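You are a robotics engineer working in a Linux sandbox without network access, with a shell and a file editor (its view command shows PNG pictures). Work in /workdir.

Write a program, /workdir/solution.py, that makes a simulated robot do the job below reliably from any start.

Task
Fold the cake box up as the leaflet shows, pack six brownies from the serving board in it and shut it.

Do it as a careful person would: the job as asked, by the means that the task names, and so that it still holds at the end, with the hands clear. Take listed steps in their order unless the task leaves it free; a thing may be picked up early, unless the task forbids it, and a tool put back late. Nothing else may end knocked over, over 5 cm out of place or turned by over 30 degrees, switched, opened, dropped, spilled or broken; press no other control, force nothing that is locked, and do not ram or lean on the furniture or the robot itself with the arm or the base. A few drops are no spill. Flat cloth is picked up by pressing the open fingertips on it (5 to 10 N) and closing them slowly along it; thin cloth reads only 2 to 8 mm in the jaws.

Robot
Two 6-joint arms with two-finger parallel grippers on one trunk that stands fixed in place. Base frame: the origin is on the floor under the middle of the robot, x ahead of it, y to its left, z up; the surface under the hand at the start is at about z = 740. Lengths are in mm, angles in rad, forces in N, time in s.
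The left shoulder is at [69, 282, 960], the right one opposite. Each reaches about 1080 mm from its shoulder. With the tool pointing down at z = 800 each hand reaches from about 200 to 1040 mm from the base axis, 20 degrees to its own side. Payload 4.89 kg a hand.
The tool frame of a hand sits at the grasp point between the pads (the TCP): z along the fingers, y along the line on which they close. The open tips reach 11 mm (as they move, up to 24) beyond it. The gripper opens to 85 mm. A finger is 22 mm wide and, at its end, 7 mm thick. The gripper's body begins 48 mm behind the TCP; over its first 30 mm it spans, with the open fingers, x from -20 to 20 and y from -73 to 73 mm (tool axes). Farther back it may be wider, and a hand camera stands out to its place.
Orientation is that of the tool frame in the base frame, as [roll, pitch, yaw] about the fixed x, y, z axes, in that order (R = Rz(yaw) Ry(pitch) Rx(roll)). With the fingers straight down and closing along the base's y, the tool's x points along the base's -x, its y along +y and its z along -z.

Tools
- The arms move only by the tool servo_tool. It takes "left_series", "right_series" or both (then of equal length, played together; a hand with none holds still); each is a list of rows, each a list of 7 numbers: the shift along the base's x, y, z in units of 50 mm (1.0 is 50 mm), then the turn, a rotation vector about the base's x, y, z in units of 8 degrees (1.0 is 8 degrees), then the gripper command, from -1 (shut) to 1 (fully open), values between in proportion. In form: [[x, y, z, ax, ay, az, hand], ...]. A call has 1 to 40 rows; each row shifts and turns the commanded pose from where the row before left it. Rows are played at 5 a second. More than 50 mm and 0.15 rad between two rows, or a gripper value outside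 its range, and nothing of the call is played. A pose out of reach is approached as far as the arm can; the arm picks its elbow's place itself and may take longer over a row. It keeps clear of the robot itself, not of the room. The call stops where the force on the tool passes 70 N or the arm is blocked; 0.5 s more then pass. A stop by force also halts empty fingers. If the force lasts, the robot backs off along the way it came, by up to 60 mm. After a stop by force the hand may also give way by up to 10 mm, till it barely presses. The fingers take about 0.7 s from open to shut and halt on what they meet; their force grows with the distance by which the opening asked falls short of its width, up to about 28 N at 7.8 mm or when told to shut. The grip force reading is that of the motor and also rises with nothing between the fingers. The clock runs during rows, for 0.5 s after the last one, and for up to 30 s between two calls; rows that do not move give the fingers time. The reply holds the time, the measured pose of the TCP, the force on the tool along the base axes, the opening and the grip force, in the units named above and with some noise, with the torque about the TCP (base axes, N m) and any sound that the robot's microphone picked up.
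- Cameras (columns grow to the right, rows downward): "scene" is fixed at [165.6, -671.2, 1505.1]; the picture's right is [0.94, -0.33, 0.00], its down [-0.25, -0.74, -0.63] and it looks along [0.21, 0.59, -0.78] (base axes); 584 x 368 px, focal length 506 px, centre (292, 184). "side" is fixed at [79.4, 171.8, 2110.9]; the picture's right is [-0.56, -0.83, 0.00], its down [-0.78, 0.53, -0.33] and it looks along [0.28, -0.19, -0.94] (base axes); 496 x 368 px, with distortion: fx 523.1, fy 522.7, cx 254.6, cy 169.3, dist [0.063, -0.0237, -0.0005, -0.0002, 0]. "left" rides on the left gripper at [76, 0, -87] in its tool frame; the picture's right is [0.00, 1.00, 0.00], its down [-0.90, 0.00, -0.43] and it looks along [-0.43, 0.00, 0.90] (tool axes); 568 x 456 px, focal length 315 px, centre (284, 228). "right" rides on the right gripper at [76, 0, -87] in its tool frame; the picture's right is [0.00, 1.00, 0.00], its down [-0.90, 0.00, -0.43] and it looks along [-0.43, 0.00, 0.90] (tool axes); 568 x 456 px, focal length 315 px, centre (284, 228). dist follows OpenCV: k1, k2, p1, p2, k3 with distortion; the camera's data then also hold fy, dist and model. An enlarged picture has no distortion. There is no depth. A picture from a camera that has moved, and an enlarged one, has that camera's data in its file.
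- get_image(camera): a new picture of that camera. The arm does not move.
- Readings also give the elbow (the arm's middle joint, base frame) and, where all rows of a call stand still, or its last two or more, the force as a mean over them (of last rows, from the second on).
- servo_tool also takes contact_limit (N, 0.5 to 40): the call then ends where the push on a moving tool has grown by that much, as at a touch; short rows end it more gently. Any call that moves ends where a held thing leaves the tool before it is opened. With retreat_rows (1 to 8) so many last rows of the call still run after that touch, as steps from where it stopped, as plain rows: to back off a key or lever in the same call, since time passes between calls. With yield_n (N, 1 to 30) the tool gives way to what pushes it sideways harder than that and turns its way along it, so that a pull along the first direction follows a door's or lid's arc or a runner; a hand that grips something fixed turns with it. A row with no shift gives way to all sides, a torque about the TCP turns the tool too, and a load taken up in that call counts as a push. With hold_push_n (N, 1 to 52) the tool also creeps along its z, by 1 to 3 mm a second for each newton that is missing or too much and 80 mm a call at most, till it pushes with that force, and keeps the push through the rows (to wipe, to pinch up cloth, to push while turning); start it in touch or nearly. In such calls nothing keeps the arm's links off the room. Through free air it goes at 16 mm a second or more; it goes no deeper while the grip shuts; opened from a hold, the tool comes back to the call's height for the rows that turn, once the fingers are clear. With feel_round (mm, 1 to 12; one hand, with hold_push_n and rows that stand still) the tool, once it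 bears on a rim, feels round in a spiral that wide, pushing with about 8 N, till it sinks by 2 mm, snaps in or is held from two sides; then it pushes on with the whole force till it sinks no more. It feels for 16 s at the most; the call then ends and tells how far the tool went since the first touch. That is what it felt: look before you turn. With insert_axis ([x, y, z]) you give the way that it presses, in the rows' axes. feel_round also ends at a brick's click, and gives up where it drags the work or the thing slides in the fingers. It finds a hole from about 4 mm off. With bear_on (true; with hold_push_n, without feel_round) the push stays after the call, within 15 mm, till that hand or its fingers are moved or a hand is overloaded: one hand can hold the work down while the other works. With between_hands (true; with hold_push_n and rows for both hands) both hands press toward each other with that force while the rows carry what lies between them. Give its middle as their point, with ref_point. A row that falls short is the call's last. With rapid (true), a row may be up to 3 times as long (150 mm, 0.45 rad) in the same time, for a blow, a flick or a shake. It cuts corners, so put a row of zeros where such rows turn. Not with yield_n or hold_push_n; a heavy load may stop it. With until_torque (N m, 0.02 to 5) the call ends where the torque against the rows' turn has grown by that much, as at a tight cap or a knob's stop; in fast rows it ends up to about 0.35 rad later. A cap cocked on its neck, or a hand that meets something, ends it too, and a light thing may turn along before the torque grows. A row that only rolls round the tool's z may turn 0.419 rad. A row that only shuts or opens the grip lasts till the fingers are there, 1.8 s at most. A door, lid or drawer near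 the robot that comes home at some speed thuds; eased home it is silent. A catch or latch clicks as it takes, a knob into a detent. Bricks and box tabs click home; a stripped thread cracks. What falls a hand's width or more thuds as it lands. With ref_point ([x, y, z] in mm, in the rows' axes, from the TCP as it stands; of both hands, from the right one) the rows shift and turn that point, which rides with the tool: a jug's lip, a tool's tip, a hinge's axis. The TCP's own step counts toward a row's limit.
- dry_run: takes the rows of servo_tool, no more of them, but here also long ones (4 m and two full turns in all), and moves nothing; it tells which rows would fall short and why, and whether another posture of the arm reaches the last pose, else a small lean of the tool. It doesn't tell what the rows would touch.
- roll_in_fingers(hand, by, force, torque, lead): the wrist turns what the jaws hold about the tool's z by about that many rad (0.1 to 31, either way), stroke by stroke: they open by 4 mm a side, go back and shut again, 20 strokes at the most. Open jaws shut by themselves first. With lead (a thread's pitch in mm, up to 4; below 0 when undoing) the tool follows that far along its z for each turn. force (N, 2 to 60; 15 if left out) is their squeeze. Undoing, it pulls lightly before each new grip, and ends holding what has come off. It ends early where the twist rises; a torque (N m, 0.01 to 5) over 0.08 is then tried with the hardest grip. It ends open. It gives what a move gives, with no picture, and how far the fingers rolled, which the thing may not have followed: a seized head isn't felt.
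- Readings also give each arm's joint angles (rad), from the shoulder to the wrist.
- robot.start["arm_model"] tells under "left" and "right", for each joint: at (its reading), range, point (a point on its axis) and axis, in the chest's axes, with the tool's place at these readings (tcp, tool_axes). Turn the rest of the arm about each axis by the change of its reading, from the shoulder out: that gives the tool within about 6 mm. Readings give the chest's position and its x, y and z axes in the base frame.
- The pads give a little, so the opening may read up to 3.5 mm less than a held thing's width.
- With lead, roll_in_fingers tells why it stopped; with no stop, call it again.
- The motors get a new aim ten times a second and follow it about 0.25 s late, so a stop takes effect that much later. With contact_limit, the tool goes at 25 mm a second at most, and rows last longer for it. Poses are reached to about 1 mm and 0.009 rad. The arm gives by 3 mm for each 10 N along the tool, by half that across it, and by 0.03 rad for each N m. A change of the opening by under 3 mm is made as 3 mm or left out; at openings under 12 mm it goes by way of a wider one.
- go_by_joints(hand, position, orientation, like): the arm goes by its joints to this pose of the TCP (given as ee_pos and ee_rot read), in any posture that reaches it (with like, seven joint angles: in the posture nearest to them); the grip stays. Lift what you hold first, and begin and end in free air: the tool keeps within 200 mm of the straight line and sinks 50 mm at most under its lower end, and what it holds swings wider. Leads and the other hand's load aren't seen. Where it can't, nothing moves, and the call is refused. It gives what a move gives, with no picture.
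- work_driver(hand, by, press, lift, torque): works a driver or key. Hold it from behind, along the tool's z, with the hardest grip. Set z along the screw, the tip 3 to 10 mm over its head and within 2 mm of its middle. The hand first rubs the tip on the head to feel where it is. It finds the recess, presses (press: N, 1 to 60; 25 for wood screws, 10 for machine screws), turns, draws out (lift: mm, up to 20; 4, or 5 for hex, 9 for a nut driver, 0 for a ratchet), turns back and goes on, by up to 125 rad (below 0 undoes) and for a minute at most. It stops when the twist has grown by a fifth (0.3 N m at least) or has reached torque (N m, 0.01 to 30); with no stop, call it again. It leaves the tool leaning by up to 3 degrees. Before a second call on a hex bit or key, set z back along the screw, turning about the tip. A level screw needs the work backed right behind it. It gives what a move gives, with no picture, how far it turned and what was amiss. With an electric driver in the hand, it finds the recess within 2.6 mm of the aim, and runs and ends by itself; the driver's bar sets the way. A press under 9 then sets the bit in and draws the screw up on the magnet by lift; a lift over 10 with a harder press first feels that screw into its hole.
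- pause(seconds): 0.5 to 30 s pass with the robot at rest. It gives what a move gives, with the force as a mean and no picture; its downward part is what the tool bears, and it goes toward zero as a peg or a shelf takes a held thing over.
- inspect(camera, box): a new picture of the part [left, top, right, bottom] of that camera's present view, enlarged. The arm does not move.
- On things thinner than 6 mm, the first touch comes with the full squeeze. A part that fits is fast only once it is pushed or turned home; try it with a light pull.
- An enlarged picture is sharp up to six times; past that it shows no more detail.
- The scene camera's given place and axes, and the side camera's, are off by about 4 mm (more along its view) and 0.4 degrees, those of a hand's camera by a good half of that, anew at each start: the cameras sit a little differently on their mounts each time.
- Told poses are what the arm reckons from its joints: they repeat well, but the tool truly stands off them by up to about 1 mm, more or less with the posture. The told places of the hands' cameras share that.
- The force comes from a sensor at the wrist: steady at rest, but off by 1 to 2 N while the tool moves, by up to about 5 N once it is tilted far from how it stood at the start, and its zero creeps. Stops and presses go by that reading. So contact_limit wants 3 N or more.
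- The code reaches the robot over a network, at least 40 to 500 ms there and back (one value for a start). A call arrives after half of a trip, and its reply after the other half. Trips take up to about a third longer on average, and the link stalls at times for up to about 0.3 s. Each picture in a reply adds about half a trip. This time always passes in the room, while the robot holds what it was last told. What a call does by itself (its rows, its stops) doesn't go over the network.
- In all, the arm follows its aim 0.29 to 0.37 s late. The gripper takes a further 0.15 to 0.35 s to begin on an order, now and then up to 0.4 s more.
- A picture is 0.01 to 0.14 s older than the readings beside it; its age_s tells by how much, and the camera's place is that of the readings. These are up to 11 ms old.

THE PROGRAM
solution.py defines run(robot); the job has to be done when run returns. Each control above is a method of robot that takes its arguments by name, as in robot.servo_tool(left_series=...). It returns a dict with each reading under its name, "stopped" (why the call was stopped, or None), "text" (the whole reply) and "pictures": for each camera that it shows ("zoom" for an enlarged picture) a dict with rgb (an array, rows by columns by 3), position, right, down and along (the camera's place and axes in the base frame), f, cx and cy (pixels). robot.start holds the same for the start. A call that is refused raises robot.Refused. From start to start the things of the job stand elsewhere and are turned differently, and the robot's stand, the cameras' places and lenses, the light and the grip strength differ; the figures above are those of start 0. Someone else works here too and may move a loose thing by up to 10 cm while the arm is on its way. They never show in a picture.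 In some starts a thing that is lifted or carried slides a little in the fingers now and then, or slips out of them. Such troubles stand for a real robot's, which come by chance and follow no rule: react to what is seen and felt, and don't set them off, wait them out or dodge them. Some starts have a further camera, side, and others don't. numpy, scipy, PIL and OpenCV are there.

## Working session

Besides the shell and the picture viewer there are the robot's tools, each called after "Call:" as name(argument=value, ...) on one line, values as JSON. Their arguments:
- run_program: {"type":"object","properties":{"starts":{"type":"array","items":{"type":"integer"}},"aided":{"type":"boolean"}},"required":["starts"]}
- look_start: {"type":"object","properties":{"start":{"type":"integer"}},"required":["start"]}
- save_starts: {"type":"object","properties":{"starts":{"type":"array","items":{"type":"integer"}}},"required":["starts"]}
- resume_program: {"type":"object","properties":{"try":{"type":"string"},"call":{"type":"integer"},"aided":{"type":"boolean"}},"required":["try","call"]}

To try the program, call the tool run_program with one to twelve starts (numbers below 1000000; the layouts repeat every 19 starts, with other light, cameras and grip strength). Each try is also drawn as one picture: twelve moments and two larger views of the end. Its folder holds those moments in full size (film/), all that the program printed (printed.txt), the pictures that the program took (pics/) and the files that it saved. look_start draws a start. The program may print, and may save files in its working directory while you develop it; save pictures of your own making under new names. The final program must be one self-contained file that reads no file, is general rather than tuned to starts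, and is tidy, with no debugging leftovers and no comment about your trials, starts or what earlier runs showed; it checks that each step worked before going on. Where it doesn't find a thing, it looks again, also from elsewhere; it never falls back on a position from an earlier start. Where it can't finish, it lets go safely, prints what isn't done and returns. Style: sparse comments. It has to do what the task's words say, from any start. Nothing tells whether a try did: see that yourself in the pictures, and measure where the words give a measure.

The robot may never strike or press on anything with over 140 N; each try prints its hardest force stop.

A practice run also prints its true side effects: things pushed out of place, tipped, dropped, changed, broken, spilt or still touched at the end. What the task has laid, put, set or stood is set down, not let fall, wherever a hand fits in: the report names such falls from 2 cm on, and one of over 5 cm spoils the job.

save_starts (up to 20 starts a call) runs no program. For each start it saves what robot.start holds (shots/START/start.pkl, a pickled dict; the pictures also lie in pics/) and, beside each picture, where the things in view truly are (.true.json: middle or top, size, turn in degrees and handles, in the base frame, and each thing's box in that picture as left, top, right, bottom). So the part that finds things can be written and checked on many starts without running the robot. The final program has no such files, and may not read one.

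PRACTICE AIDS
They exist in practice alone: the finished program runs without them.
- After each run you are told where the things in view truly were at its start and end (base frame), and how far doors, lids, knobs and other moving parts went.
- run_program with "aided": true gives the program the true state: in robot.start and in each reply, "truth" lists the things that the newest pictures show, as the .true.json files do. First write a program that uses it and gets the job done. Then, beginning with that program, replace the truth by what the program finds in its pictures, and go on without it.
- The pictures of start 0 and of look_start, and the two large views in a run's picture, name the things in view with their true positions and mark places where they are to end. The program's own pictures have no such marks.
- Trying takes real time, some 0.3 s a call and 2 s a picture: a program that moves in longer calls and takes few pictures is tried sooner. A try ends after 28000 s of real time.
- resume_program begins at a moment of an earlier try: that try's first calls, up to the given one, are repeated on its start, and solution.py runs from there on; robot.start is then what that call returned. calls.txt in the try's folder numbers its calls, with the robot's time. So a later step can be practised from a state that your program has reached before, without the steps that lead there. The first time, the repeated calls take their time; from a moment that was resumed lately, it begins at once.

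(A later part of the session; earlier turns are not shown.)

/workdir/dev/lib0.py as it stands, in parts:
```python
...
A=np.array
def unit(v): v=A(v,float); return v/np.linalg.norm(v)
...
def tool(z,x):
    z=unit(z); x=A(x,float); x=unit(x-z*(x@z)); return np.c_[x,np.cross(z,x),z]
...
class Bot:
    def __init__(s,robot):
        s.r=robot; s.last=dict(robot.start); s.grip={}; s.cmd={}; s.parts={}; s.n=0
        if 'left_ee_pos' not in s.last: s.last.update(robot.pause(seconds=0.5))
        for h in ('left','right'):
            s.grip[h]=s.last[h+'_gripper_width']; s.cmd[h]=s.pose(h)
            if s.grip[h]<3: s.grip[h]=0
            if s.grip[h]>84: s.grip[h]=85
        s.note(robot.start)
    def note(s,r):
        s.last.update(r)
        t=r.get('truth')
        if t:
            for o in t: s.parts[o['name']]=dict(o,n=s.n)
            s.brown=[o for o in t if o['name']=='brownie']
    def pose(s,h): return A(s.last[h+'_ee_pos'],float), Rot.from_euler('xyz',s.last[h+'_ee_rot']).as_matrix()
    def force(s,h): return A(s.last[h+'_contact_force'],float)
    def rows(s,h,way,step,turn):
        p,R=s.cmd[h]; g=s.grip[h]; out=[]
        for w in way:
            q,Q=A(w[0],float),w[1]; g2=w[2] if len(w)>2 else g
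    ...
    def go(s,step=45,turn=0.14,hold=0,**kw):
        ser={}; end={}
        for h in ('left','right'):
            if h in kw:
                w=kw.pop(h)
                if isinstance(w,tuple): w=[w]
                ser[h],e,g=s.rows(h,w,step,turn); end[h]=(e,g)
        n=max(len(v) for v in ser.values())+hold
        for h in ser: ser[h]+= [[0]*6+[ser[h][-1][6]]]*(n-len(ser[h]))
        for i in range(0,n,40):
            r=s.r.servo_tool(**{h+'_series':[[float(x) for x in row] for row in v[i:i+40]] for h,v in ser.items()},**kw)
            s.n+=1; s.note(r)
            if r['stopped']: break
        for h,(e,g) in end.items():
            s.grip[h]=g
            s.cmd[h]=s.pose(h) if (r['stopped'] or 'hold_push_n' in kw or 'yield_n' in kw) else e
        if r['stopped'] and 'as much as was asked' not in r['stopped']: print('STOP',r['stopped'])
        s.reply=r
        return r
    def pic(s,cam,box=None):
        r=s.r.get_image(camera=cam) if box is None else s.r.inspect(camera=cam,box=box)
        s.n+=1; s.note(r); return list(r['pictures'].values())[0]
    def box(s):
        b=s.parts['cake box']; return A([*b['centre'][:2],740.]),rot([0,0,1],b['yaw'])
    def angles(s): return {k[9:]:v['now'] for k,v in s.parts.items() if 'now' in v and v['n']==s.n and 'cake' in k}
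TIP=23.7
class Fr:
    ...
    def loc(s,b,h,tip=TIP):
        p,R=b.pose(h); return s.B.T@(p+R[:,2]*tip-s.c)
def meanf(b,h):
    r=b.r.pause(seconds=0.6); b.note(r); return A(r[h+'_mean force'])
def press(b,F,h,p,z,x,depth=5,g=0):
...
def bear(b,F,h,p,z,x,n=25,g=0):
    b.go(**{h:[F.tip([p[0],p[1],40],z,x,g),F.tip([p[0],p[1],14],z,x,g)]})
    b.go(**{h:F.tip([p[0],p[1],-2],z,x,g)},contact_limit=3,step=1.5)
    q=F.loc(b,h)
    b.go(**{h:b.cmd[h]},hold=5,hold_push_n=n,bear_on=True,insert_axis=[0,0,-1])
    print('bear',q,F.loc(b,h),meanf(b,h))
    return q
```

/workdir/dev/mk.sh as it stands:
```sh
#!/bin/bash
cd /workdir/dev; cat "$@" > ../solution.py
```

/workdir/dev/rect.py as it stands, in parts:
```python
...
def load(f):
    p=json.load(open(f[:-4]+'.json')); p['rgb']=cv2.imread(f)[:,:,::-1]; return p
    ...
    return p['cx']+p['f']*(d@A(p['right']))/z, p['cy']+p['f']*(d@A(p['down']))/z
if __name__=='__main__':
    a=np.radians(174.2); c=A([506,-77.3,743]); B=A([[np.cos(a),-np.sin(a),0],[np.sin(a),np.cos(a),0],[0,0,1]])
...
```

View /tmp/m.png

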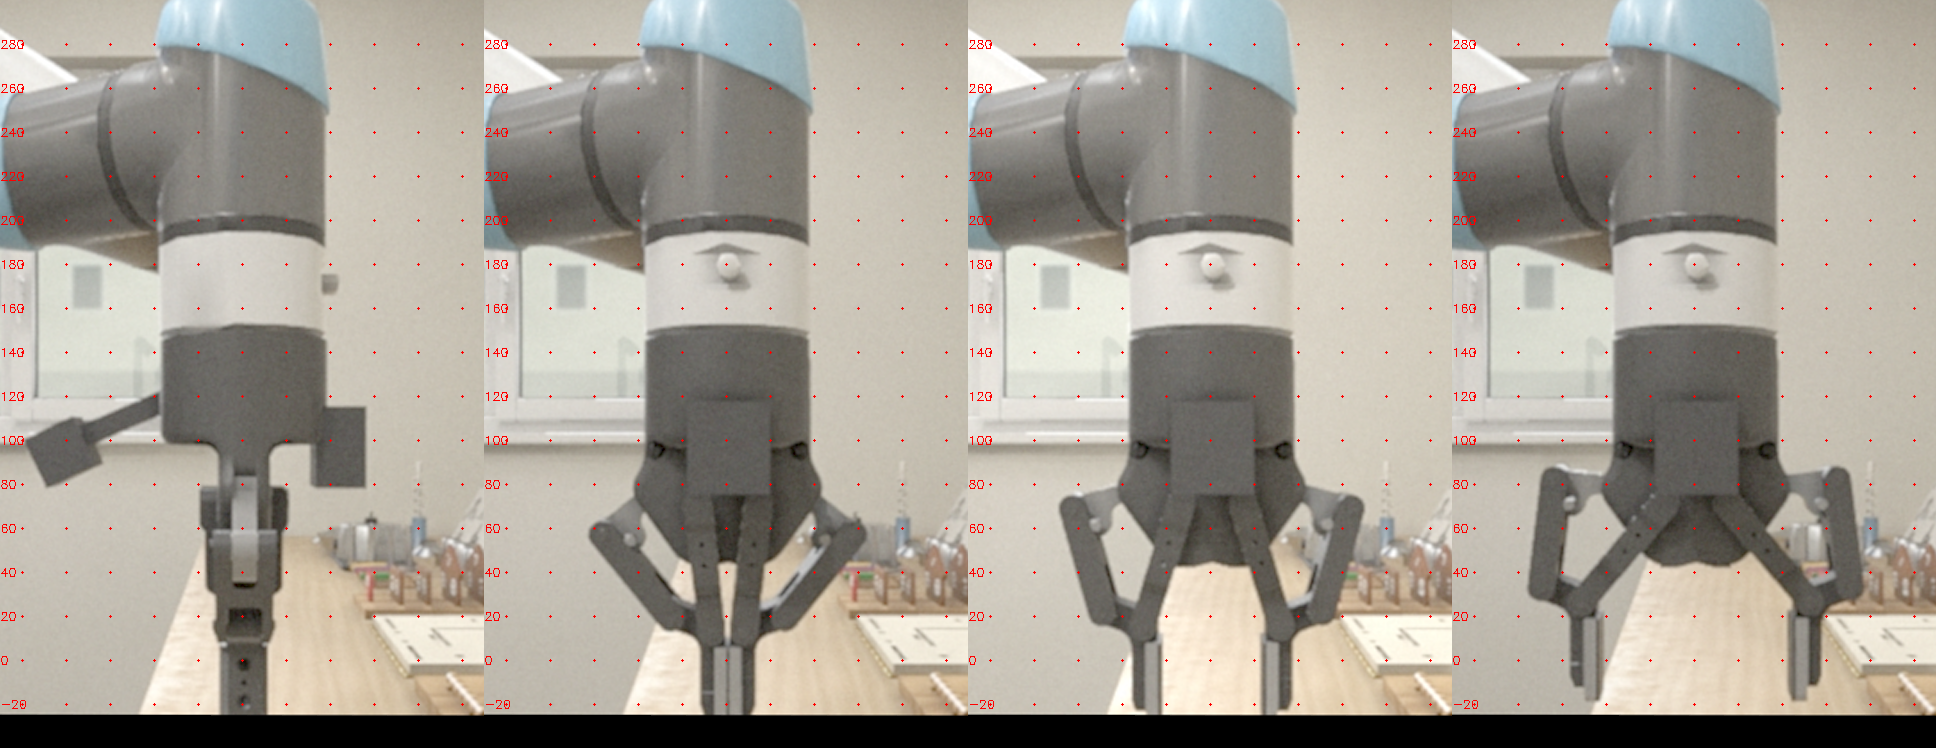

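```bash
cd /workdir/dev
cat >> lib0.py <<'EOF'
class W(Fr):
    """work frame: x near, y lid"""
    def __init__(s,b):
        c,B=b.box(); s.c=c; s.B=B.copy(); s.sx=1
        if B[:,0]@c*1>0 and (B[:2,0]@c[:2])>0: s.B[:,0]*=-1; s.sx=-1
        s.A,s.Bh=('left','right') if s.sx>0 else ('right','left')
    def tip(s,p,z,x,g=None,tip=TIP):
        R=tool(s.B@A(z,float),s.B@A(x,float)); q=s.c+s.B@A(p,float)-R[:,2]*tip
        return (q,R) if g is None else (q,R,g)
def lean(deg,d):
    d=unit([d[0],d[1],0]); t=np.radians(deg); return -d*np.sin(t)+A([0,0,-np.cos(t)])
SH={'left':'L','right':'R','side':'side','front':'f','back':'b','ear':'e','wall':'w','top':'top','inner':'in','lid':'lid','wing':'wing','flap':'flap'}
def show(b,tag,cams=('side',)):
    d={}
    for c in cams:
        b.pic(c); d.update(b.angles())
    bx=b.parts['cake box']
    print(tag,' '.join(''.join(SH[w] for w in k.split())+'=%.1f'%v for k,v in sorted(d.items())),bx['centre'],bx['yaw'],bx['tilt'])
    return d
def sd(a): return np.sin(np.radians(a))
def cd(a): return np.cos(np.radians(a))
def flift(b,F,h,hinge,out,L,z,x,off=6.5,N=15,T=6,top=48):
    hinge=A(hinge,float); out=A(out,float); up=A([0,0,1.])
    at=lambda r,zz: F.tip(hinge+out*(r+off)+up*zz,z,x,0)
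    b.go(**{h:[at(L+6,50),at(L+6,5)]})
    f0=meanf(b,h)
    b.go(**{h:at(L+6,-3)},contact_limit=3,step=1.5); z0=F.loc(b,h)[2]
    b.go(**{h:at(L+6,z0)})
    b.go(**{h:at(L-5,z0)},step=1.5,hold=3)
    for i in range(3):
        f=(meanf(b,h)-f0)@(F.B@out); r=(F.loc(b,h)-hinge)@out-off; rc=(F.B.T@(b.cmd[h][0]+b.cmd[h][1][:,2]*TIP-F.c)-hinge)@out-off
        print(' pre',round(z0,1),round(f,1),round(r,1),round(rc,1))
        if abs(f-N)<2: break
        b.go(**{h:at(rc-(N-f)*0.5,z0)},step=1.5)
    way=[]
    for a in range(4,top+1,4):
        t=T*min(a/16,1); fx=N*cd(a)+t*sd(a); fz=t*cd(a)-N*sd(a)
        way.append(at(rc-L*(1-cd(a))-0.5*(fx-f),z0+L*sd(a)+1.5*(1-cd(a))+0.3*fz))
    b.go(**{h:way},step=3)
    print(' top',F.loc(b,h),F.B.T@(meanf(b,h)-f0))
    return r-L,z0,f0
EOF
cat > e7.py <<'EOF'
def run(robot):
    b=Bot(robot); F=W(b); a,h=F.A,F.Bh
    for s in (-1,1):
        zh=lean(27,[-0.55*s,0.85]); xh=[0.85,0.55*s,0]
        z,x=[0,0,-1],[0,-1,0]
        b.go(**{h:F.tip([-15*s,5,120],zh,xh,0),a:F.tip([140*s,0,120],z,x,0)})
        bear(b,F,h,[-15*s,5],zh,xh,40)
        e,z0,f0=flift(b,F,a,[81.3*s,0,0],[s,0,0],39.7,z,x)
        show(b,'lifted',[a])
        at=lambda r,zz: F.tip([s*(81.3+e+r+6.5),0,z0+zz],z,x,0)
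        b.go(**{a:[at(36,24),at(50,24),at(50,15)]},step=5); show(b,'rel',[a])
        b.go(**{a:[at(40,15),at(22,29),at(8,33)]},step=3); show(b,'mid',[a])
        for r in (-4,-8,-12):
            b.go(**{a:at(r,34)},step=3); f=F.B.T@(meanf(b,a)-f0); print(r,abs(F.loc(b,a)[0])-81.3-e-6.5,F.loc(b,a),f); show(b,'over',[a])
            b.go(**{a:at(r+22,34)},step=5); show(b,'rest',[a])
        b.go(**{a:at(20,120),h:F.tip([-15*s,5,120],zh,xh,0)})
    show(b,'end',['side','scene'])
EOF
./mk.sh lib0.py e7.py
```

```text
(no output)
```

Call:
run_program(starts=[4], aided=true)

```text
start 4: the program ran to its end; ended at 101 s after 76 calls; force stops 1, the hardest at 103 N; side effects: none; picture: runs/013_start4/film.png
truly, at the start (base frame, mm): cake box middle [506.0, -77.0, 741.0], turned 174.0 degrees; brownie middle [724.0, 91.0, 759.0], turned -87.0 degrees; cake box inside top [506.0, -79.0, 743.0], turned 174.0 degrees; brownie middle [760.0, -194.0, 759.0], turned -81.0 degrees; brownie middle [735.0, 20.0, 759.0], turned -82.0 degrees; brownie middle [713.0, 163.0, 759.0], turned -80.0 degrees; brownie middle [738.0, -52.0, 759.0], turned -78.0 degrees; brownie middle [749.0, -123.0, 759.0], turned -85.0 degrees; cake box left lid wing middle [577.0, -295.0, 741.0], turned to 0.0 degrees (shut 90.0, open 0.0); cake box left back ear middle [596.0, -192.0, 741.0], turned to 0.0 degrees (shut 90.0, open 0.0); cake box lid middle [486.0, -284.0, 741.0], turned to 0.0 degrees (shut 90.0, open 0.0); cake box lid flap middle [476.0, -380.0, 741.0], turned to 0.0 degrees (shut 90.0, open 0.0); cake box back wall middle [496.0, -183.0, 741.0], turned to -0.0 degrees (shut 90.0, open 0.0); cake box left side middle [607.0, -87.0, 741.0], turned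 to 0.0 degrees (shut 90.0, open 0.0); cake box right lid wing middle [394.0, -277.0, 741.0], turned to 0.0 degrees (shut 90.0, open 0.0); snowman head middle [753.0, 413.0, 767.0], turned -90.0 degrees
truly, at the end (base frame, mm): cake box middle [508.0, -77.0, 741.0], turned 174.0 degrees; brownie middle [724.0, 91.0, 759.0], turned -87.0 degrees; cake box inside top [508.0, -78.0, 743.0], turned 174.0 degrees; brownie middle [760.0, -194.0, 759.0], turned -81.0 degrees; brownie middle [735.0, 20.0, 759.0], turned -82.0 degrees; brownie middle [713.0, 163.0, 759.0], turned -80.0 degrees; brownie middle [738.0, -52.0, 759.0], turned -78.0 degrees; brownie middle [749.0, -123.0, 759.0], turned -85.0 degrees; cake box right side middle [409.0, -67.0, 749.0], turned to 21.9 degrees (shut 90.0, open 0.0); cake box left side middle [607.0, -87.0, 749.0], turned to 23.7 degrees (shut 90.0, open 0.0); cake box back wall middle [498.0, -182.0, 742.0], turned to 0.0 degrees (shut 90.0, open 0.0); cake box left back ear middle [596.0, -192.0, 749.0], turned to 0.1 degrees (shut 90.0, open 0.0); cake box right front ear middle [420.0, 40.0, 749.0], turned to -0.0 degrees (shut 90.0, open 0.0); cake box right back ear middle [399.0, -172.0, 749.0], turned to 0.2 degrees (shut 90.0, open 0.0); cake box front wall middle [519.0, 29.0, 742.0], turned to 0.0 degrees (shut 90.0, open 0.0); cake box left front ear middle [618.0, 20.0, 749.0], turned to -0.0 degrees (shut 90.0, open 0.0)
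truly, parts that move: cake box left lid wing turns from 90 (shut) to 0 (open) degrees: 0 at the start, 0 to 0 on the way, 0 at the end; cake box left back ear turns from 90 (shut) to 0 (open) degrees: 0 at the start, 0 to 0.1 on the way, 0.1 at the end; cake box lid turns from 90 (shut) to 0 (open) degrees: 0 at the start, 0 to 0 on the way, 0 at the end; cake box lid flap turns from 90 (shut) to 0 (open) degrees: 0 at the start, 0 to 0 on the way, 0 at the end; cake box back wall turns from 90 (shut) to 0 (open) degrees: -0 at the start, -0 to 0.2 on the way, 0 at the end; cake box left side turns from 90 (shut) to 0 (open) degrees: 0 at the start, 0 to 51.5 on the way, 23.7 at the end; cake box right lid wing turns from 90 (shut) to 0 (open) degrees: 0 at the start, 0 to 0 on the way, 0 at the end; cake box right side turns from 90 (shut) to 0 (open) degrees: 0 at the start, 0 to 48.3 on the way, 21.9 at the end
0
mid bw=0.2 fw=0.0 Lbe=0.1 Lfe=-0.0 Lside=23.8 Rbe=0.1 Rside=0.1 wtop=-0.0 [506.0, -77.0, 741.0] 174.0 0
-4 -3.8349693805627396 [-81.6   0.9  34.2] [ 0.2 -0.4 -0.3]
over bw=0.2 fw=0.0 Lbe=0.1 Lfe=-0.0 Lside=23.8 Rbe=0.1 Rside=0.1 wtop=-0.0 [506.0, -77.0, 741.0] 174.0 0
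rest bw=0.2 fw=0.0 Lbe=0.1 Lfe=-0.0 Lside=23.8 Rbe=0.1 Rside=0.1 wtop=-0.0 [506.0, -77.0, 741.0] 174.0 0
-8 -7.933414844226206 [-77.5   1.1  34.1] [-0.  -0.3 -0.2]
over bw=0.2 fw=0.0 Lbe=0.1 Lfe=-0.0 Lside=23.8 Rbe=0.2 Rside=0.1 wtop=-0.0 [507.0, -77.0, 741.0] 174.0 0
rest bw=0.2 fw=0.0 Lbe=0.1 Lfe=-0.0 Lside=23.8 Rbe=0.2 Rside=0.1 wtop=-0.0 [507.0, -77.0, 741.0] 174.0 0
-12 -12.063218846869987 [-73.3   1.1  34.1] [ 0.1 -0.4 -0.1]
over bw=0.2 fw=0.0 Lbe=0.1 Lfe=-0.0 Lside=23.8 Rbe=0.2 Rside=0.2 wtop=-0.0 [507.0, -77.0, 741.0] 174.0 0
rest bw=0.2 fw=0.0 Lbe=0.1 Lfe=-0.0 Lside=23.8 Rbe=0.2 Rside=0.2 wtop=-0.0 [507.0, -77.0, 741.0] 174.0 0
STOP stopped in row 4 (right hand): the force on the tool passed its limit at 103 N (the readings are from after the stop) (hand on the other arm); the commanded pose is now the measured one
bear [-12.7   6.3  45.9] [-12.1   5.5  10.1] [ 0.3 -3.   7.8]
 pre -0.2 7.4 37.2 34.7
 pre -0.2 12.0 35.3 30.9
 pre -0.2 14.0 34.3 29.4
 top [108.5  -1.6  28. ] [12.1 -1.9  5.4]
lifted bw=0.1 fw=0.0 Lbe=0.1 Lside=23.8 Rbe=0.2 Rfe=0.0 Rside=48.3 wtop=-0.0 [510.0, -77.0, 741.0] 174.0 0
rel bw=0.1 fw=0.0 Lbe=0.1 Lside=23.8 Rbe=0.2 Rfe=0.0 Rside=21.9 wtop=-0.0 [510.0, -77.0, 741.0] 174.0 0
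mid bw=0.1 fw=0.0 Lbe=0.1 Lside=23.8 Rbe=0.2 Rfe=0.0 Rside=21.9 wtop=-0.0 [510.0, -77.0, 741.0] 174.0 0
-4 -4.42345010439071 [78.  -0.7 33.5] [0.2 0.1 0.3]
over bw=0.1 fw=0.0 Lbe=0.1 Lside=23.8 Rbe=0.2 Rfe=-0.0 Rside=21.9 wtop=-0.0 [510.0, -76.0, 741.0] 174.0 0
rest bw=0.1 fw=0.0 Lbe=0.1 Lside=23.7 Rbe=0.2 Rfe=-0.0 Rside=21.9 wtop=-0.0 [510.0, -76.0, 741.0] 174.0 0
-8 -8.312538342653724 [74.1 -1.  34. ] [0.2 0.2 0.3]
over bw=0.1 fw=0.0 Lbe=0.1 Lside=23.7 Rbe=0.2 Rfe=-0.0 Rside=21.9 wtop=-0.0 [510.0, -76.0, 741.0] 174.0 0
rest bw=0.1 fw=0.0 Lbe=0.1 Lside=23.7 Rbe=0.2 Rfe=-0.0 Rside=21.9 wtop=-0.0 [509.0, -76.0, 741.0] 174.0 0
-12 -12.384701541067699 [70.  -0.5 34.1] [0.3 0.2 0.3]
over bw=0.1 fw=0.0 Lbe=0.1 Lside=23.7 Rbe=0.2 Rfe=-0.0 Rside=21.9 wtop=-0.0 [509.0, -76.0, 741.0] 174.0 0
rest bw=0.1 fw=0.0 Lbe=0.1 Lside=23.7 Rbe=0.2 Rfe=-0.0 Rside=21.9 wtop=-0.0 [509.0, -76.0, 741.0] 174.0 0
end bw=0.0 fw=0.0 Lbe=0.1 Lfe=-0.0 Lside=23.7 Rbe=0.2 Rfe=-0.0 Rside=21.9 [508.0, -77.0, 741.0] 174.0 0
```

```bash
cd /workdir/dev
cat > kin.py <<'EOF'
def turn(axis, rad):
    x, y, z = axis
    K = np.array([[0, -z, y], [z, 0, -x], [-y, x, 0]])
    return np.eye(3) + np.sin(rad) * K + (1 - np.cos(rad)) * K @ K
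def seg_dist(P, Q):
    p, d1 = P[:, None, 0], (P[:, 1] - P[:, 0])[:, None]
    q, d2 = Q[None, :, 0], (Q[:, 1] - Q[:, 0])[None]
    r = p - q
    a, e = (d1 * d1).sum(-1) + 1e-9, (d2 * d2).sum(-1) + 1e-9
    b, c, f = (d1 * d2).sum(-1), (d1 * r).sum(-1), (d2 * r).sum(-1)
    s = np.clip((b * f - c * e) / np.maximum(a * e - b * b, 1e-6), 0, 1)
    t = np.clip((b * s + f) / e, 0, 1)
    s = np.clip((b * t - c) / a, 0, 1)
    return np.linalg.norm(r + d1 * s[..., None] - d2 * t[..., None], axis=-1)
def tip_reach(w): return float(np.interp(w,[0,20,45,65,85],[23.7,23.5,21.5,17.5,11]))
def hand_caps(w):
    t=tip_reach(w); y=w/2; k=np.interp(w,[0,45,85],[0,.5,1])
    caps=[((0,0,-80),(0,0,-270),42),((40,0,-120),(80,0,-100),25),((-43,0,-92),(-43,0,-110),22)]
    for s in (-1,1):
        caps+=[((0,s*(y+3),t-8),(0,s*(y+5),t-42),12),((0,s*(y+18),t-52),(0,s*(53+12*k),-62-22*k),17),((0,s*(y+5),t-45),(0,s*20,-70),19)]
    return A([c[:2] for c in caps],float),A([c[2] for c in caps],float)
class Arm:
    J=[0,1,3,4,5,6]
    def __init__(s,m,chest):
        s.q0=A(m['at'])[s.J]; s.lim=A(m['range'])[s.J]; s.pt=A(m['point'])[s.J]+chest
        s.ax=A([unit(v) for v in A(m['axis'])[s.J]]); s.tcp=A(m['tcp'])+chest
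        u,_,v=np.linalg.svd(A(m['tool_axes']).T); s.R0=u@v
    def fk(s,q):
        R=np.eye(3); t=np.zeros(3); pts=[]; axs=[]
        for i in range(6):
            pts.append(R@s.pt[i]+t); axs.append(R@s.ax[i])
            Q=turn(s.ax[i],q[i]-s.q0[i]); t=t+R@(s.pt[i]-Q@s.pt[i]); R=R@Q
        return R@s.tcp+t,R@s.R0,A(pts),A(axs)
    def ik(s,q,p,R):
        q=A(q,float)
        for _ in range(30):
            p1,R1,pts,axs=s.fk(q)
            e=np.r_[p-p1,300*Rot.from_matrix(R@R1.T).as_rotvec()]
            if np.linalg.norm(e)<0.3: break
            Jm=np.r_[np.cross(axs,p1-pts).T,300*axs.T]
            dq=Jm.T@np.linalg.solve(Jm@Jm.T+25*np.eye(6),e)
            q=q+dq*min(1,0.3/np.abs(dq).max())
        return q,np.linalg.norm(e)
    def caps(s,q,w):
        p,R,pt,ax=s.fk(q); H,r=hand_caps(w)
        n=ax[1]*np.sign(ax[1]@(pt[1]-pt[0])); el=pt[2]+n*((pt[1]-pt[2])@n)
        arm=[(pt[4]-ax[4]*15*np.sign(ax[4]@(p-pt[4])),pt[4]+ax[4]*100*np.sign(ax[4]@(p-pt[4]))),(pt[4],pt[3]-n*15),(pt[3],pt[2]),(pt[2],el+n*15),(el,pt[1])]
        return np.r_[H@R.T+p,A(arm)],np.r_[r,45,45,45,62,60]
    def margin(s,q): return np.minimum(q-s.lim[:,0],s.lim[:,1]-q).min()
def clearance(c1,c2): return (seg_dist(c1[0],c2[0])-c1[1][:,None]-c2[1][None]).min()
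EOF
python3 - <<'EOF'
import re
s=open('/workdir/dev/lib0.py').read()
s=s.replace("""        s.note(robot.start)
""","""        s.note(robot.start)
        s.arm={h:Arm(ARM[h],A([0,0,960.])) for h in ('left','right')}
    def check(s,ser):
        q={h:A(s.last[h+'_joint angles'])[Arm.J] for h in s.arm}; P=dict(s.cmd); g=dict(s.grip); worst=(1e9,0); lim=9; err=0
        for i in range(len(next(iter(ser.values())))):
            for h in ser:
                r=ser[h][i]; P[h]=(P[h][0]+A(r[:3])*50,Rot.from_rotvec(np.radians(8)*A(r[3:6])).as_matrix()@P[h][1]); g[h]=(r[6]+1)*42.5
                q[h],e=s.arm[h].ik(q[h],*P[h]); err=max(err,e); lim=min(lim,s.arm[h].margin(q[h]))
            worst=min(worst,(clearance(*[s.arm[h].caps(q[h],g[h]) for h in q]),i))
        if worst[0]<12 or lim<0.05 or err>1: print('CHECK call',s.n,'clear %.0f row %d'%worst,'lim %.2f err %.1f'%(lim,err))
        if worst[0]<0 or lim<0 or err>5: raise RuntimeError('unsafe')
""",1)
s=s.replace("""        for i in range(0,n,40):""","""        s.check(ser)
        for i in range(0,n,40):""")
import pickle
s+="\nARM="+repr(pickle.load(open('/workdir/shots/0/start.pkl','rb'))['arm_model'])+"\n"
s+=open('/workdir/dev/kin.py').read()
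open('/workdir/dev/lib0.py','w').write(s)
EOF
cat > mock.py <<'EOF'
import sys,pickle,json,numpy as np,importlib.util,traceback
from scipy.spatial.transform import Rotation as Rot
A=np.array
def truth(s):
    t={}
    for cam in ['scene','side','left','right']:
        for o in json.load(open(f'/workdir/shots/{s}/pics/000_{cam}.true.json'))['things']: t[o['name']+(str(o['centre']) if o['name']=='brownie' else '')]=o
    return list(t.values())
class Mock:
    class Refused(Exception): pass
    def __init__(s,n,S):
        s.start=pickle.load(open(f'/workdir/shots/{n}/start.pkl','rb')); s.start['truth']=truth(n); s.S=S
        s.arm={h:S.Arm(s.start['arm_model'][h],A([0,0,960.])) for h in ('left','right')}
        s.q={h:A(s.start[h+'_joint angles'])[S.Arm.J] for h in s.arm}; s.g={h:85 for h in s.arm}
        s.P={h:(A(s.start[h+'_ee_pos']),Rot.from_euler('xyz',s.start[h+'_ee_rot']).as_matrix()) for h in s.arm}
    def rep(s):
        r={'stopped':None,'text':'','time':0,'truth':s.start['truth'],'pictures':{'x':None}}
        for h in s.arm:
            r[h+'_ee_pos']=s.P[h][0]; r[h+'_ee_rot']=Rot.from_matrix(s.P[h][1]).as_euler('xyz'); r[h+'_gripper_width']=s.g[h]; r[h+'_grasp_force']=0
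            r[h+'_joint angles']=np.insert(s.q[h],2,0); r[h+'_contact_force']=r[h+'_mean force']=r[h+'_moment']=[0,0,0]
        return r
    def servo_tool(s,**k):
        for h in s.arm:
            for r in k.get(h+'_series',[]):
                s.P[h]=(s.P[h][0]+A(r[:3])*50,Rot.from_rotvec(np.radians(8)*A(r[3:6])).as_matrix()@s.P[h][1]); s.g[h]=(r[6]+1)*42.5
                s.q[h],e=s.arm[h].ik(s.q[h],*s.P[h])
        return s.rep()
    def pause(s,**k): return s.rep()
    get_image=inspect=pause
if __name__=='__main__':
    import io,contextlib
    sp=importlib.util.spec_from_file_location('S','/workdir/solution.py'); S=importlib.util.module_from_spec(sp); sp.loader.exec_module(S)
    for n in sys.argv[1:]:
        o=io.StringIO()
        with contextlib.redirect_stdout(o):
            try: S.run(Mock(int(n),S))
            except Exception as e: print('CHECK EXC',[(f.name,f.lineno,f.line[:70]) for f in traceback.extract_tb(e.__traceback__) if f.name not in('go','check','<module>')],repr(e))
        print(n,'\n'.join(l for l in o.getvalue().split('\n') if l.startswith('CHECK')))
EOF
./mk.sh lib0.py e7.py; python3 mock.py 4; grep -v -E "^(over|rest|-)" ../runs/013_start4/printed.txt | head -8
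```

```text
4 CHECK call 15 clear 4 row 16 lim 1.10 err 0.0
CHECK call 17 clear -6 row 4 lim 1.19 err 0.0
CHECK EXC [('run', 202, 'b.go(**{a:at(r,34)},step=3); f=F.B.T@(meanf(b,a)-f0); print(r,abs(F.lo')] RuntimeError('unsafe')
bear [14.9  4.9  5.1] [15.  5.  3.] [-3.7 -1.9 38.9]
 pre -0.4 8.8 37.7 34.7
 pre -0.4 14.4 37.3 31.6
 top [-110.6    0.3   29.7] [-10.2  -0.7   3.6]
lifted bw=0.2 fw=0.0 Lbe=0.1 Lfe=-0.0 Lside=51.5 Rbe=0.1 Rside=0.1 wtop=-0.0 [506.0, -77.0, 741.0] 174.0 0
rel bw=0.2 fw=0.0 Lbe=0.1 Lfe=-0.0 Lside=24.2 Rbe=0.1 Rside=0.1 [506.0, -77.0, 741.0] 174.0 0
mid bw=0.2 fw=0.0 Lbe=0.1 Lfe=-0.0 Lside=23.8 Rbe=0.1 Rside=0.1 wtop=-0.0 [506.0, -77.0, 741.0] 174.0 0
STOP stopped in row 4 (right hand): the force on the tool passed its limit at 103 N (the readings are from after the stop) (hand on the other arm); the commanded pose is now the measured one
```

```bash
cd /workdir/dev; cat > e7.py <<'EOF'
def run(robot):
    b=Bot(robot); F=W(b); a,h=F.A,F.Bh
    for s in (-1,):
        zh=lean(36,[-0.4*s,0.9]); xh=[0.9,0.4*s,0]
        z,x=[0,0,-1],[0,-1,0]
        b.go(**{h:F.tip([-40*s,10,120],zh,xh,0),a:F.tip([140*s,0,120],z,x,0)})
        bear(b,F,h,[-40*s,10],zh,xh,40)
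        e,z0,f0=flift(b,F,a,[81.3*s,0,0],[s,0,0],39.7,z,x)
        show(b,'lifted',[a])
        e=0
        at=lambda r,zz: F.tip([s*(81.3+e+r+6.5),-5,z0+zz],z,x,0)
        b.go(**{a:[at(36,26),at(50,26),at(50,3)]},step=5); show(b,'rel',[a])
        b.go(**{a:[at(43,3),at(35,17),at(26,26)]},step=3); 
        for r,zz in ((5,27),(-8,27),(-21,26),(-27,19),(-30,13)):
            b.go(**{a:at(r,zz)},step=3); f=F.B.T@(meanf(b,a)-f0); print(r,F.loc(b,a),f); show(b,'over',[a])
            b.go(**{a:[at(r+8,27),at(36,27)]},step=5); show(b,'rest',[a])
            b.go(**{a:at(r+8,27)},step=5)
        b.go(**{a:at(20,27)});b.go(**{a:at(20,120)})
        b.note(robot.pause(seconds=20))
    show(b,'end',['side','scene'])
EOF
python3 - <<'EOF'
s=open('/workdir/dev/lib0.py').read()
s=s.replace("for k,v in sorted(d.items()))","for k,v in sorted(d.items()) if abs(v)>0.5)")
open('/workdir/dev/lib0.py','w').write(s)
EOF
./mk.sh lib0.py e7.py; python3 mock.py 4
```

```text
4 
```

Call:
run_program(starts=[4], aided=true)

```text
start 4: the program ran to its end; ended at 103 s after 54 calls; force stops 0; side effects: brownie box is still touched; picture: runs/014_start4/film.png
truly, at the start (base frame, mm): cake box middle [506.0, -77.0, 741.0], turned 174.0 degrees; brownie middle [724.0, 91.0, 759.0], turned -87.0 degrees; cake box inside top [506.0, -79.0, 743.0], turned 174.0 degrees; brownie middle [760.0, -194.0, 759.0], turned -81.0 degrees; brownie middle [735.0, 20.0, 759.0], turned -82.0 degrees; brownie middle [713.0, 163.0, 759.0], turned -80.0 degrees; brownie middle [738.0, -52.0, 759.0], turned -78.0 degrees; brownie middle [749.0, -123.0, 759.0], turned -85.0 degrees; cake box left lid wing middle [577.0, -295.0, 741.0], turned to 0.0 degrees (shut 90.0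, open 0.0); cake box left back ear middle [596.0, -192.0, 741.0], turned to 0.0 degrees (shut 90.0, open 0.0); cake box lid middle [486.0, -284.0, 741.0], turned to 0.0 degrees (shut 90.0, open 0.0); cake box lid flap middle [476.0, -380.0, 741.0], turned to 0.0 degrees (shut 90.0, open 0.0); cake box back wall middle [496.0, -183.0, 741.0], turned to -0.0 degrees (shut 90.0, open 0.0); cake box left side middle [607.0, -87.0, 741.0], turned to 0.0 degrees (shut 90.0, open 0.0); cake box right lid wing middle [394.0, -277.0, 741.0], turned to 0.0 degrees (shut 90.0, open 0.0); snowman head middle [753.0, 413.0, 767.0], turned -90.0 degrees
truly, at the end (base frame, mm): cake box middle [507.0, -77.0, 741.0], turned 174.0 degrees; brownie middle [724.0, 91.0, 759.0], turned -87.0 degrees; cake box inside top [506.0, -79.0, 743.0], turned 174.0 degrees; brownie middle [760.0, -194.0, 759.0], turned -81.0 degrees; brownie middle [735.0, 20.0, 759.0], turned -82.0 degrees; brownie middle [713.0, 163.0, 759.0], turned -80.0 degrees; brownie middle [738.0, -52.0, 759.0], turned -78.0 degrees; brownie middle [749.0, -123.0, 759.0], turned -85.0 degrees; cake box right side middle [406.0, -67.0, 742.0], turned to 0.3 degrees (shut 90.0, open 0.0); cake box back wall middle [496.0, -183.0, 741.0], turned to 0.2 degrees (shut 90.0, open 0.0); cake box right back ear middle [396.0, -173.0, 742.0], turned to 0.3 degrees (shut 90.0, open 0.0); cake box left side middle [606.0, -87.0, 748.0], turned to 20.2 degrees (shut 90.0, open 0.0); cake box front wall middle [517.0, 29.0, 742.0], turned to 0.0 degrees (shut 90.0, open 0.0); cake box right front ear middle [416.0, 39.0, 742.0], turned to 0.0 degrees (shut 90.0, open 0.0); cake box wall top middle [519.0, 51.0, 742.0], turned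 to -0.0 degrees (shut 90.0, open 0.0); cake box left back ear middle [596.0, -192.0, 748.0], turned to 0.1 degrees (shut 90.0, open 0.0)
truly, parts that move: cake box left lid wing turns from 90 (shut) to 0 (open) degrees: 0 at the start, 0 to 0 on the way, 0 at the end; cake box left back ear turns from 90 (shut) to 0 (open) degrees: 0 at the start, 0 to 0.1 on the way, 0.1 at the end; cake box lid turns from 90 (shut) to 0 (open) degrees: 0 at the start, 0 to 0 on the way, 0 at the end; cake box lid flap turns from 90 (shut) to 0 (open) degrees: 0 at the start, 0 to 0 on the way, 0 at the end; cake box back wall turns from 90 (shut) to 0 (open) degrees: -0 at the start, -0 to 0.2 on the way, 0.2 at the end; cake box left side turns from 90 (shut) to 0 (open) degrees: 0 at the start, 0 to 20.3 on the way, 20.2 at the end; cake box right lid wing turns from 90 (shut) to 0 (open) degrees: 0 at the start, 0 to 0 on the way, 0 at the end; cake box right side turns from 90 (shut) to 0 (open) degrees: 0 at the start, 0 to 0.3 on the way, 0.3 at the end
bear [39.9 10.6  5.7] [40.2 10.7  4.3] [ 0.  -0.4 39.1]
 pre 0.1 7.2 37.7 34.7
 pre 0.1 14.8 37.0 30.8
 top [-106.1    1.4   26.9] [ 0.  -0.  -0.3]
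lifted Lside=19.0 [506.0, -77.0, 741.0] 174.0 0
rel Lside=19.0 [506.0, -77.0, 741.0] 174.0 0
5 [-93.8  -4.7  26.2] [ 0.  -0.3 -0.6]
over Lside=20.3 [506.0, -77.0, 741.0] 174.0 0
rest Lside=20.3 [506.0, -77.0, 741.0] 174.0 0
-8 [-80.6  -4.5  25.8] [-0.1 -0.3 -0.4]
over Lside=20.3 [506.0, -77.0, 741.0] 174.0 0
rest Lside=20.3 [506.0, -77.0, 741.0] 174.0 0
-21 [-67.6  -5.   25.1] [-0.4 -0.4  0.1]
over Lside=20.3 [506.0, -77.0, 741.0] 174.0 0
rest Lside=20.3 [506.0, -77.0, 741.0] 174.0 0
-27 [-62.4  -4.   18.5] [ 0.  -0.6 -0.3]
over Lside=20.3 [506.0, -77.0, 741.0] 174.0 0
rest Lside=20.3 [506.0, -77.0, 741.0] 174.0 0
-30 [-59.6  -4.1  12.9] [ 0.1 -0.5  0. ]
over Lside=20.2 [506.0, -77.0, 741.0] 174.0 0
rest Lside=20.2 [506.0, -77.0, 741.0] 174.0 0
end Lside=20.2 [507.0, -77.0, 741.0] 174.0 0
```

```bash
cd /workdir/dev; cat > e7.py <<'EOF'
def run(robot):
    b=Bot(robot); F=W(b); a,h=F.A,F.Bh
    for s in (-1,):
        zh=lean(33,[-0.3*s,0.9]); xh=[0.9,0.3*s,0]
        z,x=[0,0,-1],[1,0,0]
        b.go(**{h:F.tip([-40*s,25,120],zh,xh,0),a:F.tip([140*s,-20,120],z,x,0)})
        bear(b,F,h,[-40*s,25],zh,xh,40)
        e,z0,f0=flift(b,F,a,[81.3*s,0,0],[s,0,0],39.7,z,x,off=11,top=32)
        show(b,'lifted',[a])
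        at=lambda r,zz: F.tip([s*(81.3+r+11),-10,z0+zz],z,x,0)
        b.go(**{a:[at(38,12),at(46,12),at(46,0.5)]},step=5); show(b,'rel',[a])
        L=39.7
        b.go(**{a:[at(L*cd(t)-7*min(1,(90-t)/50),0.5+L*(sd(t)-sd(12))) for t in range(12,61,6)]},step=3); show(b,'60',[a])
        for r,zz in ((0,27),(-10,27),(-21,26),(-27,19),(-30,13)):
            b.go(**{a:at(r,zz)},step=3); f=F.B.T@(meanf(b,a)-f0); print(r,F.loc(b,a),f); show(b,'over',[a])
            b.go(**{a:[at(r+8,26),at(32,26)]},step=5); show(b,'rest',[a])
            b.go(**{a:at(r+8,26)},step=5)
        b.go(**{a:at(20,27)});b.go(**{a:at(20,120)})
        b.note(robot.pause(seconds=20))
    show(b,'end',['side','scene'])
EOF
./mk.sh lib0.py e7.py; python3 mock.py 4
```

```text
4 
```

Call:
run_program(starts=[4], aided=true)

```text
start 4: the program ran to its end; ended at 101 s after 55 calls; force stops 0; side effects: brownie box is still touched; picture: runs/015_start4/film.png
truly, at the start (base frame, mm): cake box middle [506.0, -77.0, 741.0], turned 174.0 degrees; brownie middle [724.0, 91.0, 759.0], turned -87.0 degrees; cake box inside top [506.0, -79.0, 743.0], turned 174.0 degrees; brownie middle [760.0, -194.0, 759.0], turned -81.0 degrees; brownie middle [735.0, 20.0, 759.0], turned -82.0 degrees; brownie middle [713.0, 163.0, 759.0], turned -80.0 degrees; brownie middle [738.0, -52.0, 759.0], turned -78.0 degrees; brownie middle [749.0, -123.0, 759.0], turned -85.0 degrees; cake box left lid wing middle [577.0, -295.0, 741.0], turned to 0.0 degrees (shut 90.0, open 0.0); cake box left back ear middle [596.0, -192.0, 741.0], turned to 0.0 degrees (shut 90.0, open 0.0); cake box lid middle [486.0, -284.0, 741.0], turned to 0.0 degrees (shut 90.0, open 0.0); cake box lid flap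 middle [476.0, -380.0, 741.0], turned to 0.0 degrees (shut 90.0, open 0.0); cake box back wall middle [496.0, -183.0, 741.0], turned to -0.0 degrees (shut 90.0, open 0.0); cake box left side middle [607.0, -87.0, 741.0], turned to 0.0 degrees (shut 90.0, open 0.0); cake box right lid wing middle [394.0, -277.0, 741.0], turned to 0.0 degrees (shut 90.0, open 0.0); snowman head middle [753.0, 413.0, 767.0], turned -90.0 degrees
truly, at the end (base frame, mm): cake box middle [505.0, -77.0, 741.0], turned 175.0 degrees; brownie middle [724.0, 91.0, 759.0], turned -87.0 degrees; cake box inside top [505.0, -79.0, 743.0], turned 175.0 degrees; brownie middle [760.0, -194.0, 759.0], turned -81.0 degrees; brownie middle [735.0, 20.0, 759.0], turned -82.0 degrees; brownie middle [713.0, 163.0, 759.0], turned -80.0 degrees; brownie middle [738.0, -52.0, 759.0], turned -78.0 degrees; brownie middle [749.0, -123.0, 759.0], turned -85.0 degrees; cake box right side middle [405.0, -68.0, 742.0], turned to 0.3 degrees (shut 90.0, open 0.0); cake box back wall middle [496.0, -183.0, 741.0], turned to 0.3 degrees (shut 90.0, open 0.0); cake box right back ear middle [396.0, -173.0, 742.0], turned to 0.3 degrees (shut 90.0, open 0.0); cake box left side middle [589.0, -84.0, 761.0], turned to 83.7 degrees (shut 90.0, open 0.0); cake box left back ear middle [584.0, -189.0, 760.0], turned to -11.3 degrees (shut 90.0, open 0.0); cake box front wall middle [515.0, 29.0, 742.0], turned to 0.0 degrees (shut 90.0, open 0.0); cake box right front ear middle [414.0, 39.0, 742.0], turned to 0.0 degrees (shut 90.0, open 0.0); cake box left front ear middle [603.0, 22.0, 760.0], turned to -11.2 degrees (shut 90.0, open 0.0)
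truly, parts that move: cake box left lid wing turns from 90 (shut) to 0 (open) degrees: 0 at the start, 0 to 0 on the way, 0 at the end; cake box left back ear turns from 90 (shut) to 0 (open) degrees: 0 at the start, -29.1 to 0.1 on the way, -11.3 at the end; cake box lid turns from 90 (shut) to 0 (open) degrees: 0 at the start, 0 to 0 on the way, 0 at the end; cake box lid flap turns from 90 (shut) to 0 (open) degrees: 0 at the start, 0 to 0 on the way, 0 at the end; cake box back wall turns from 90 (shut) to 0 (open) degrees: -0 at the start, -0 to 0.3 on the way, 0.3 at the end; cake box left side turns from 90 (shut) to 0 (open) degrees: 0 at the start, 0 to 147.1 on the way, 83.7 at the end; cake box right lid wing turns from 90 (shut) to 0 (open) degrees: 0 at the start, 0 to 0 on the way, 0 at the end; cake box right side turns from 90 (shut) to 0 (open) degrees: 0 at the start, 0 to 0.3 on the way, 0.3 at the end
bear [39.9 25.3  5.4] [39.9 25.4  3.6] [-1.7  0.5 39.9]
 pre -0.1 12.4 39.1 34.7
 pre -0.1 14.9 39.0 33.4
 top [-119.4    1.2   19.5] [-0.5 -0.2 -0.4]
lifted  [506.0, -77.0, 741.0] 175.0 0
rel  [506.0, -77.0, 741.0] 175.0 0
60 Lside=60.5 [505.0, -77.0, 741.0] 175.0 0
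0 [-94.1  -9.   26.5] [-4.8 -0.3  1. ]
over Lside=87.1 [505.0, -77.0, 741.0] 175.0 0
rest Lside=45.0 [505.0, -77.0, 741.0] 175.0 0
-10 [-84.7  -8.8  26.3] [-6.8  0.5 -0.2]
over Lside=106.8 [505.0, -77.0, 741.0] 175.0 0
rest Lside=56.3 [505.0, -77.0, 741.0] 175.0 0
-21 [-72.5  -8.9  25.9] [-5.4 -0.8  1.4]
over Lside=129.8 [505.0, -77.0, 741.0] 175.0 0
rest Lside=69.6 [505.0, -77.0, 741.0] 175.0 0
-27 [-69.5  -8.9  20.5] [-10.7  -0.9   4.6]
over Lbe=-13.0 Lfe=-13.0 Lside=140.5 [505.0, -77.0, 741.0] 175.0 0
rest Lbe=-1.1 Lfe=-1.0 Lside=78.4 [505.0, -77.0, 741.0] 175.0 0
-30 [-67.4  -8.6  17.9] [-11.   -1.1  12.2]
over Lbe=-29.1 Lfe=-29.2 Lside=147.1 [505.0, -77.0, 741.0] 175.0 0
rest Lbe=-11.3 Lfe=-11.3 Lside=83.8 [505.0, -77.0, 741.0] 175.0 0
end Lbe=-11.3 Lfe=-11.2 Lside=83.7 [505.0, -77.0, 741.0] 175.0 0
```

```bash
cd /workdir/dev
cat > e8.py <<'EOF'
def run(robot):
    b=Bot(robot); F=W(b); a,h=F.A,F.Bh; s=-1
    zh=lean(33,[-0.3*s,0.9]); xh=[0.9,0.3*s,0]; z=[0,0,-1]
    b.go(**{h:F.tip([-40*s,25,120],zh,xh,0),a:F.tip([140*s,-20,120],z,[1,0,0],0)})
    bear(b,F,h,[-20*s,10],zh,xh,48)
    L=39.7
    for x,off in (([1,0,0],11),([0,-1,0],6.5)):
        at=lambda r,zz: F.tip([s*(81.3+r+off),5,zz],z,x,0)
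        b.go(**{a:[at(48,30),at(48,4)]}); f0=meanf(b,a)
        b.go(**{a:at(48,-3)},contact_limit=3,step=1.5); z0=F.loc(b,a)[2]
        for pre,dz,step in ((6,0,3),(6,0,1),(6,-1.5,3),(10,-1.5,3),(10,0,3)):
            def rep():
                f=F.B.T@(meanf(b,a)-f0); R=b.pose(a)[1]; q=F.loc(b,a); b.pic(a)
                return '| r%.1f z%.1f tilt%.2f f%s a%s'%(abs(q[0])-81.3-off,q[2]-z0,np.degrees((F.B.T@R[:,2])[0]),f,b.angles().get('left side'))
            b.go(**{a:[at(46,z0+dz),at(L-pre,z0+dz)]},step=3); t=rep()
            b.go(**{a:at(L-pre-0.8,z0+8)},step=step); t+=rep()
            print(off,pre,dz,step,t,b.parts['cake box']['centre'][:2],b.parts['cake box']['yaw'])
            b.go(**{a:at(46,z0+8)})
EOF
./mk.sh lib0.py e8.py; python3 mock.py 4
```

```text
4 
```

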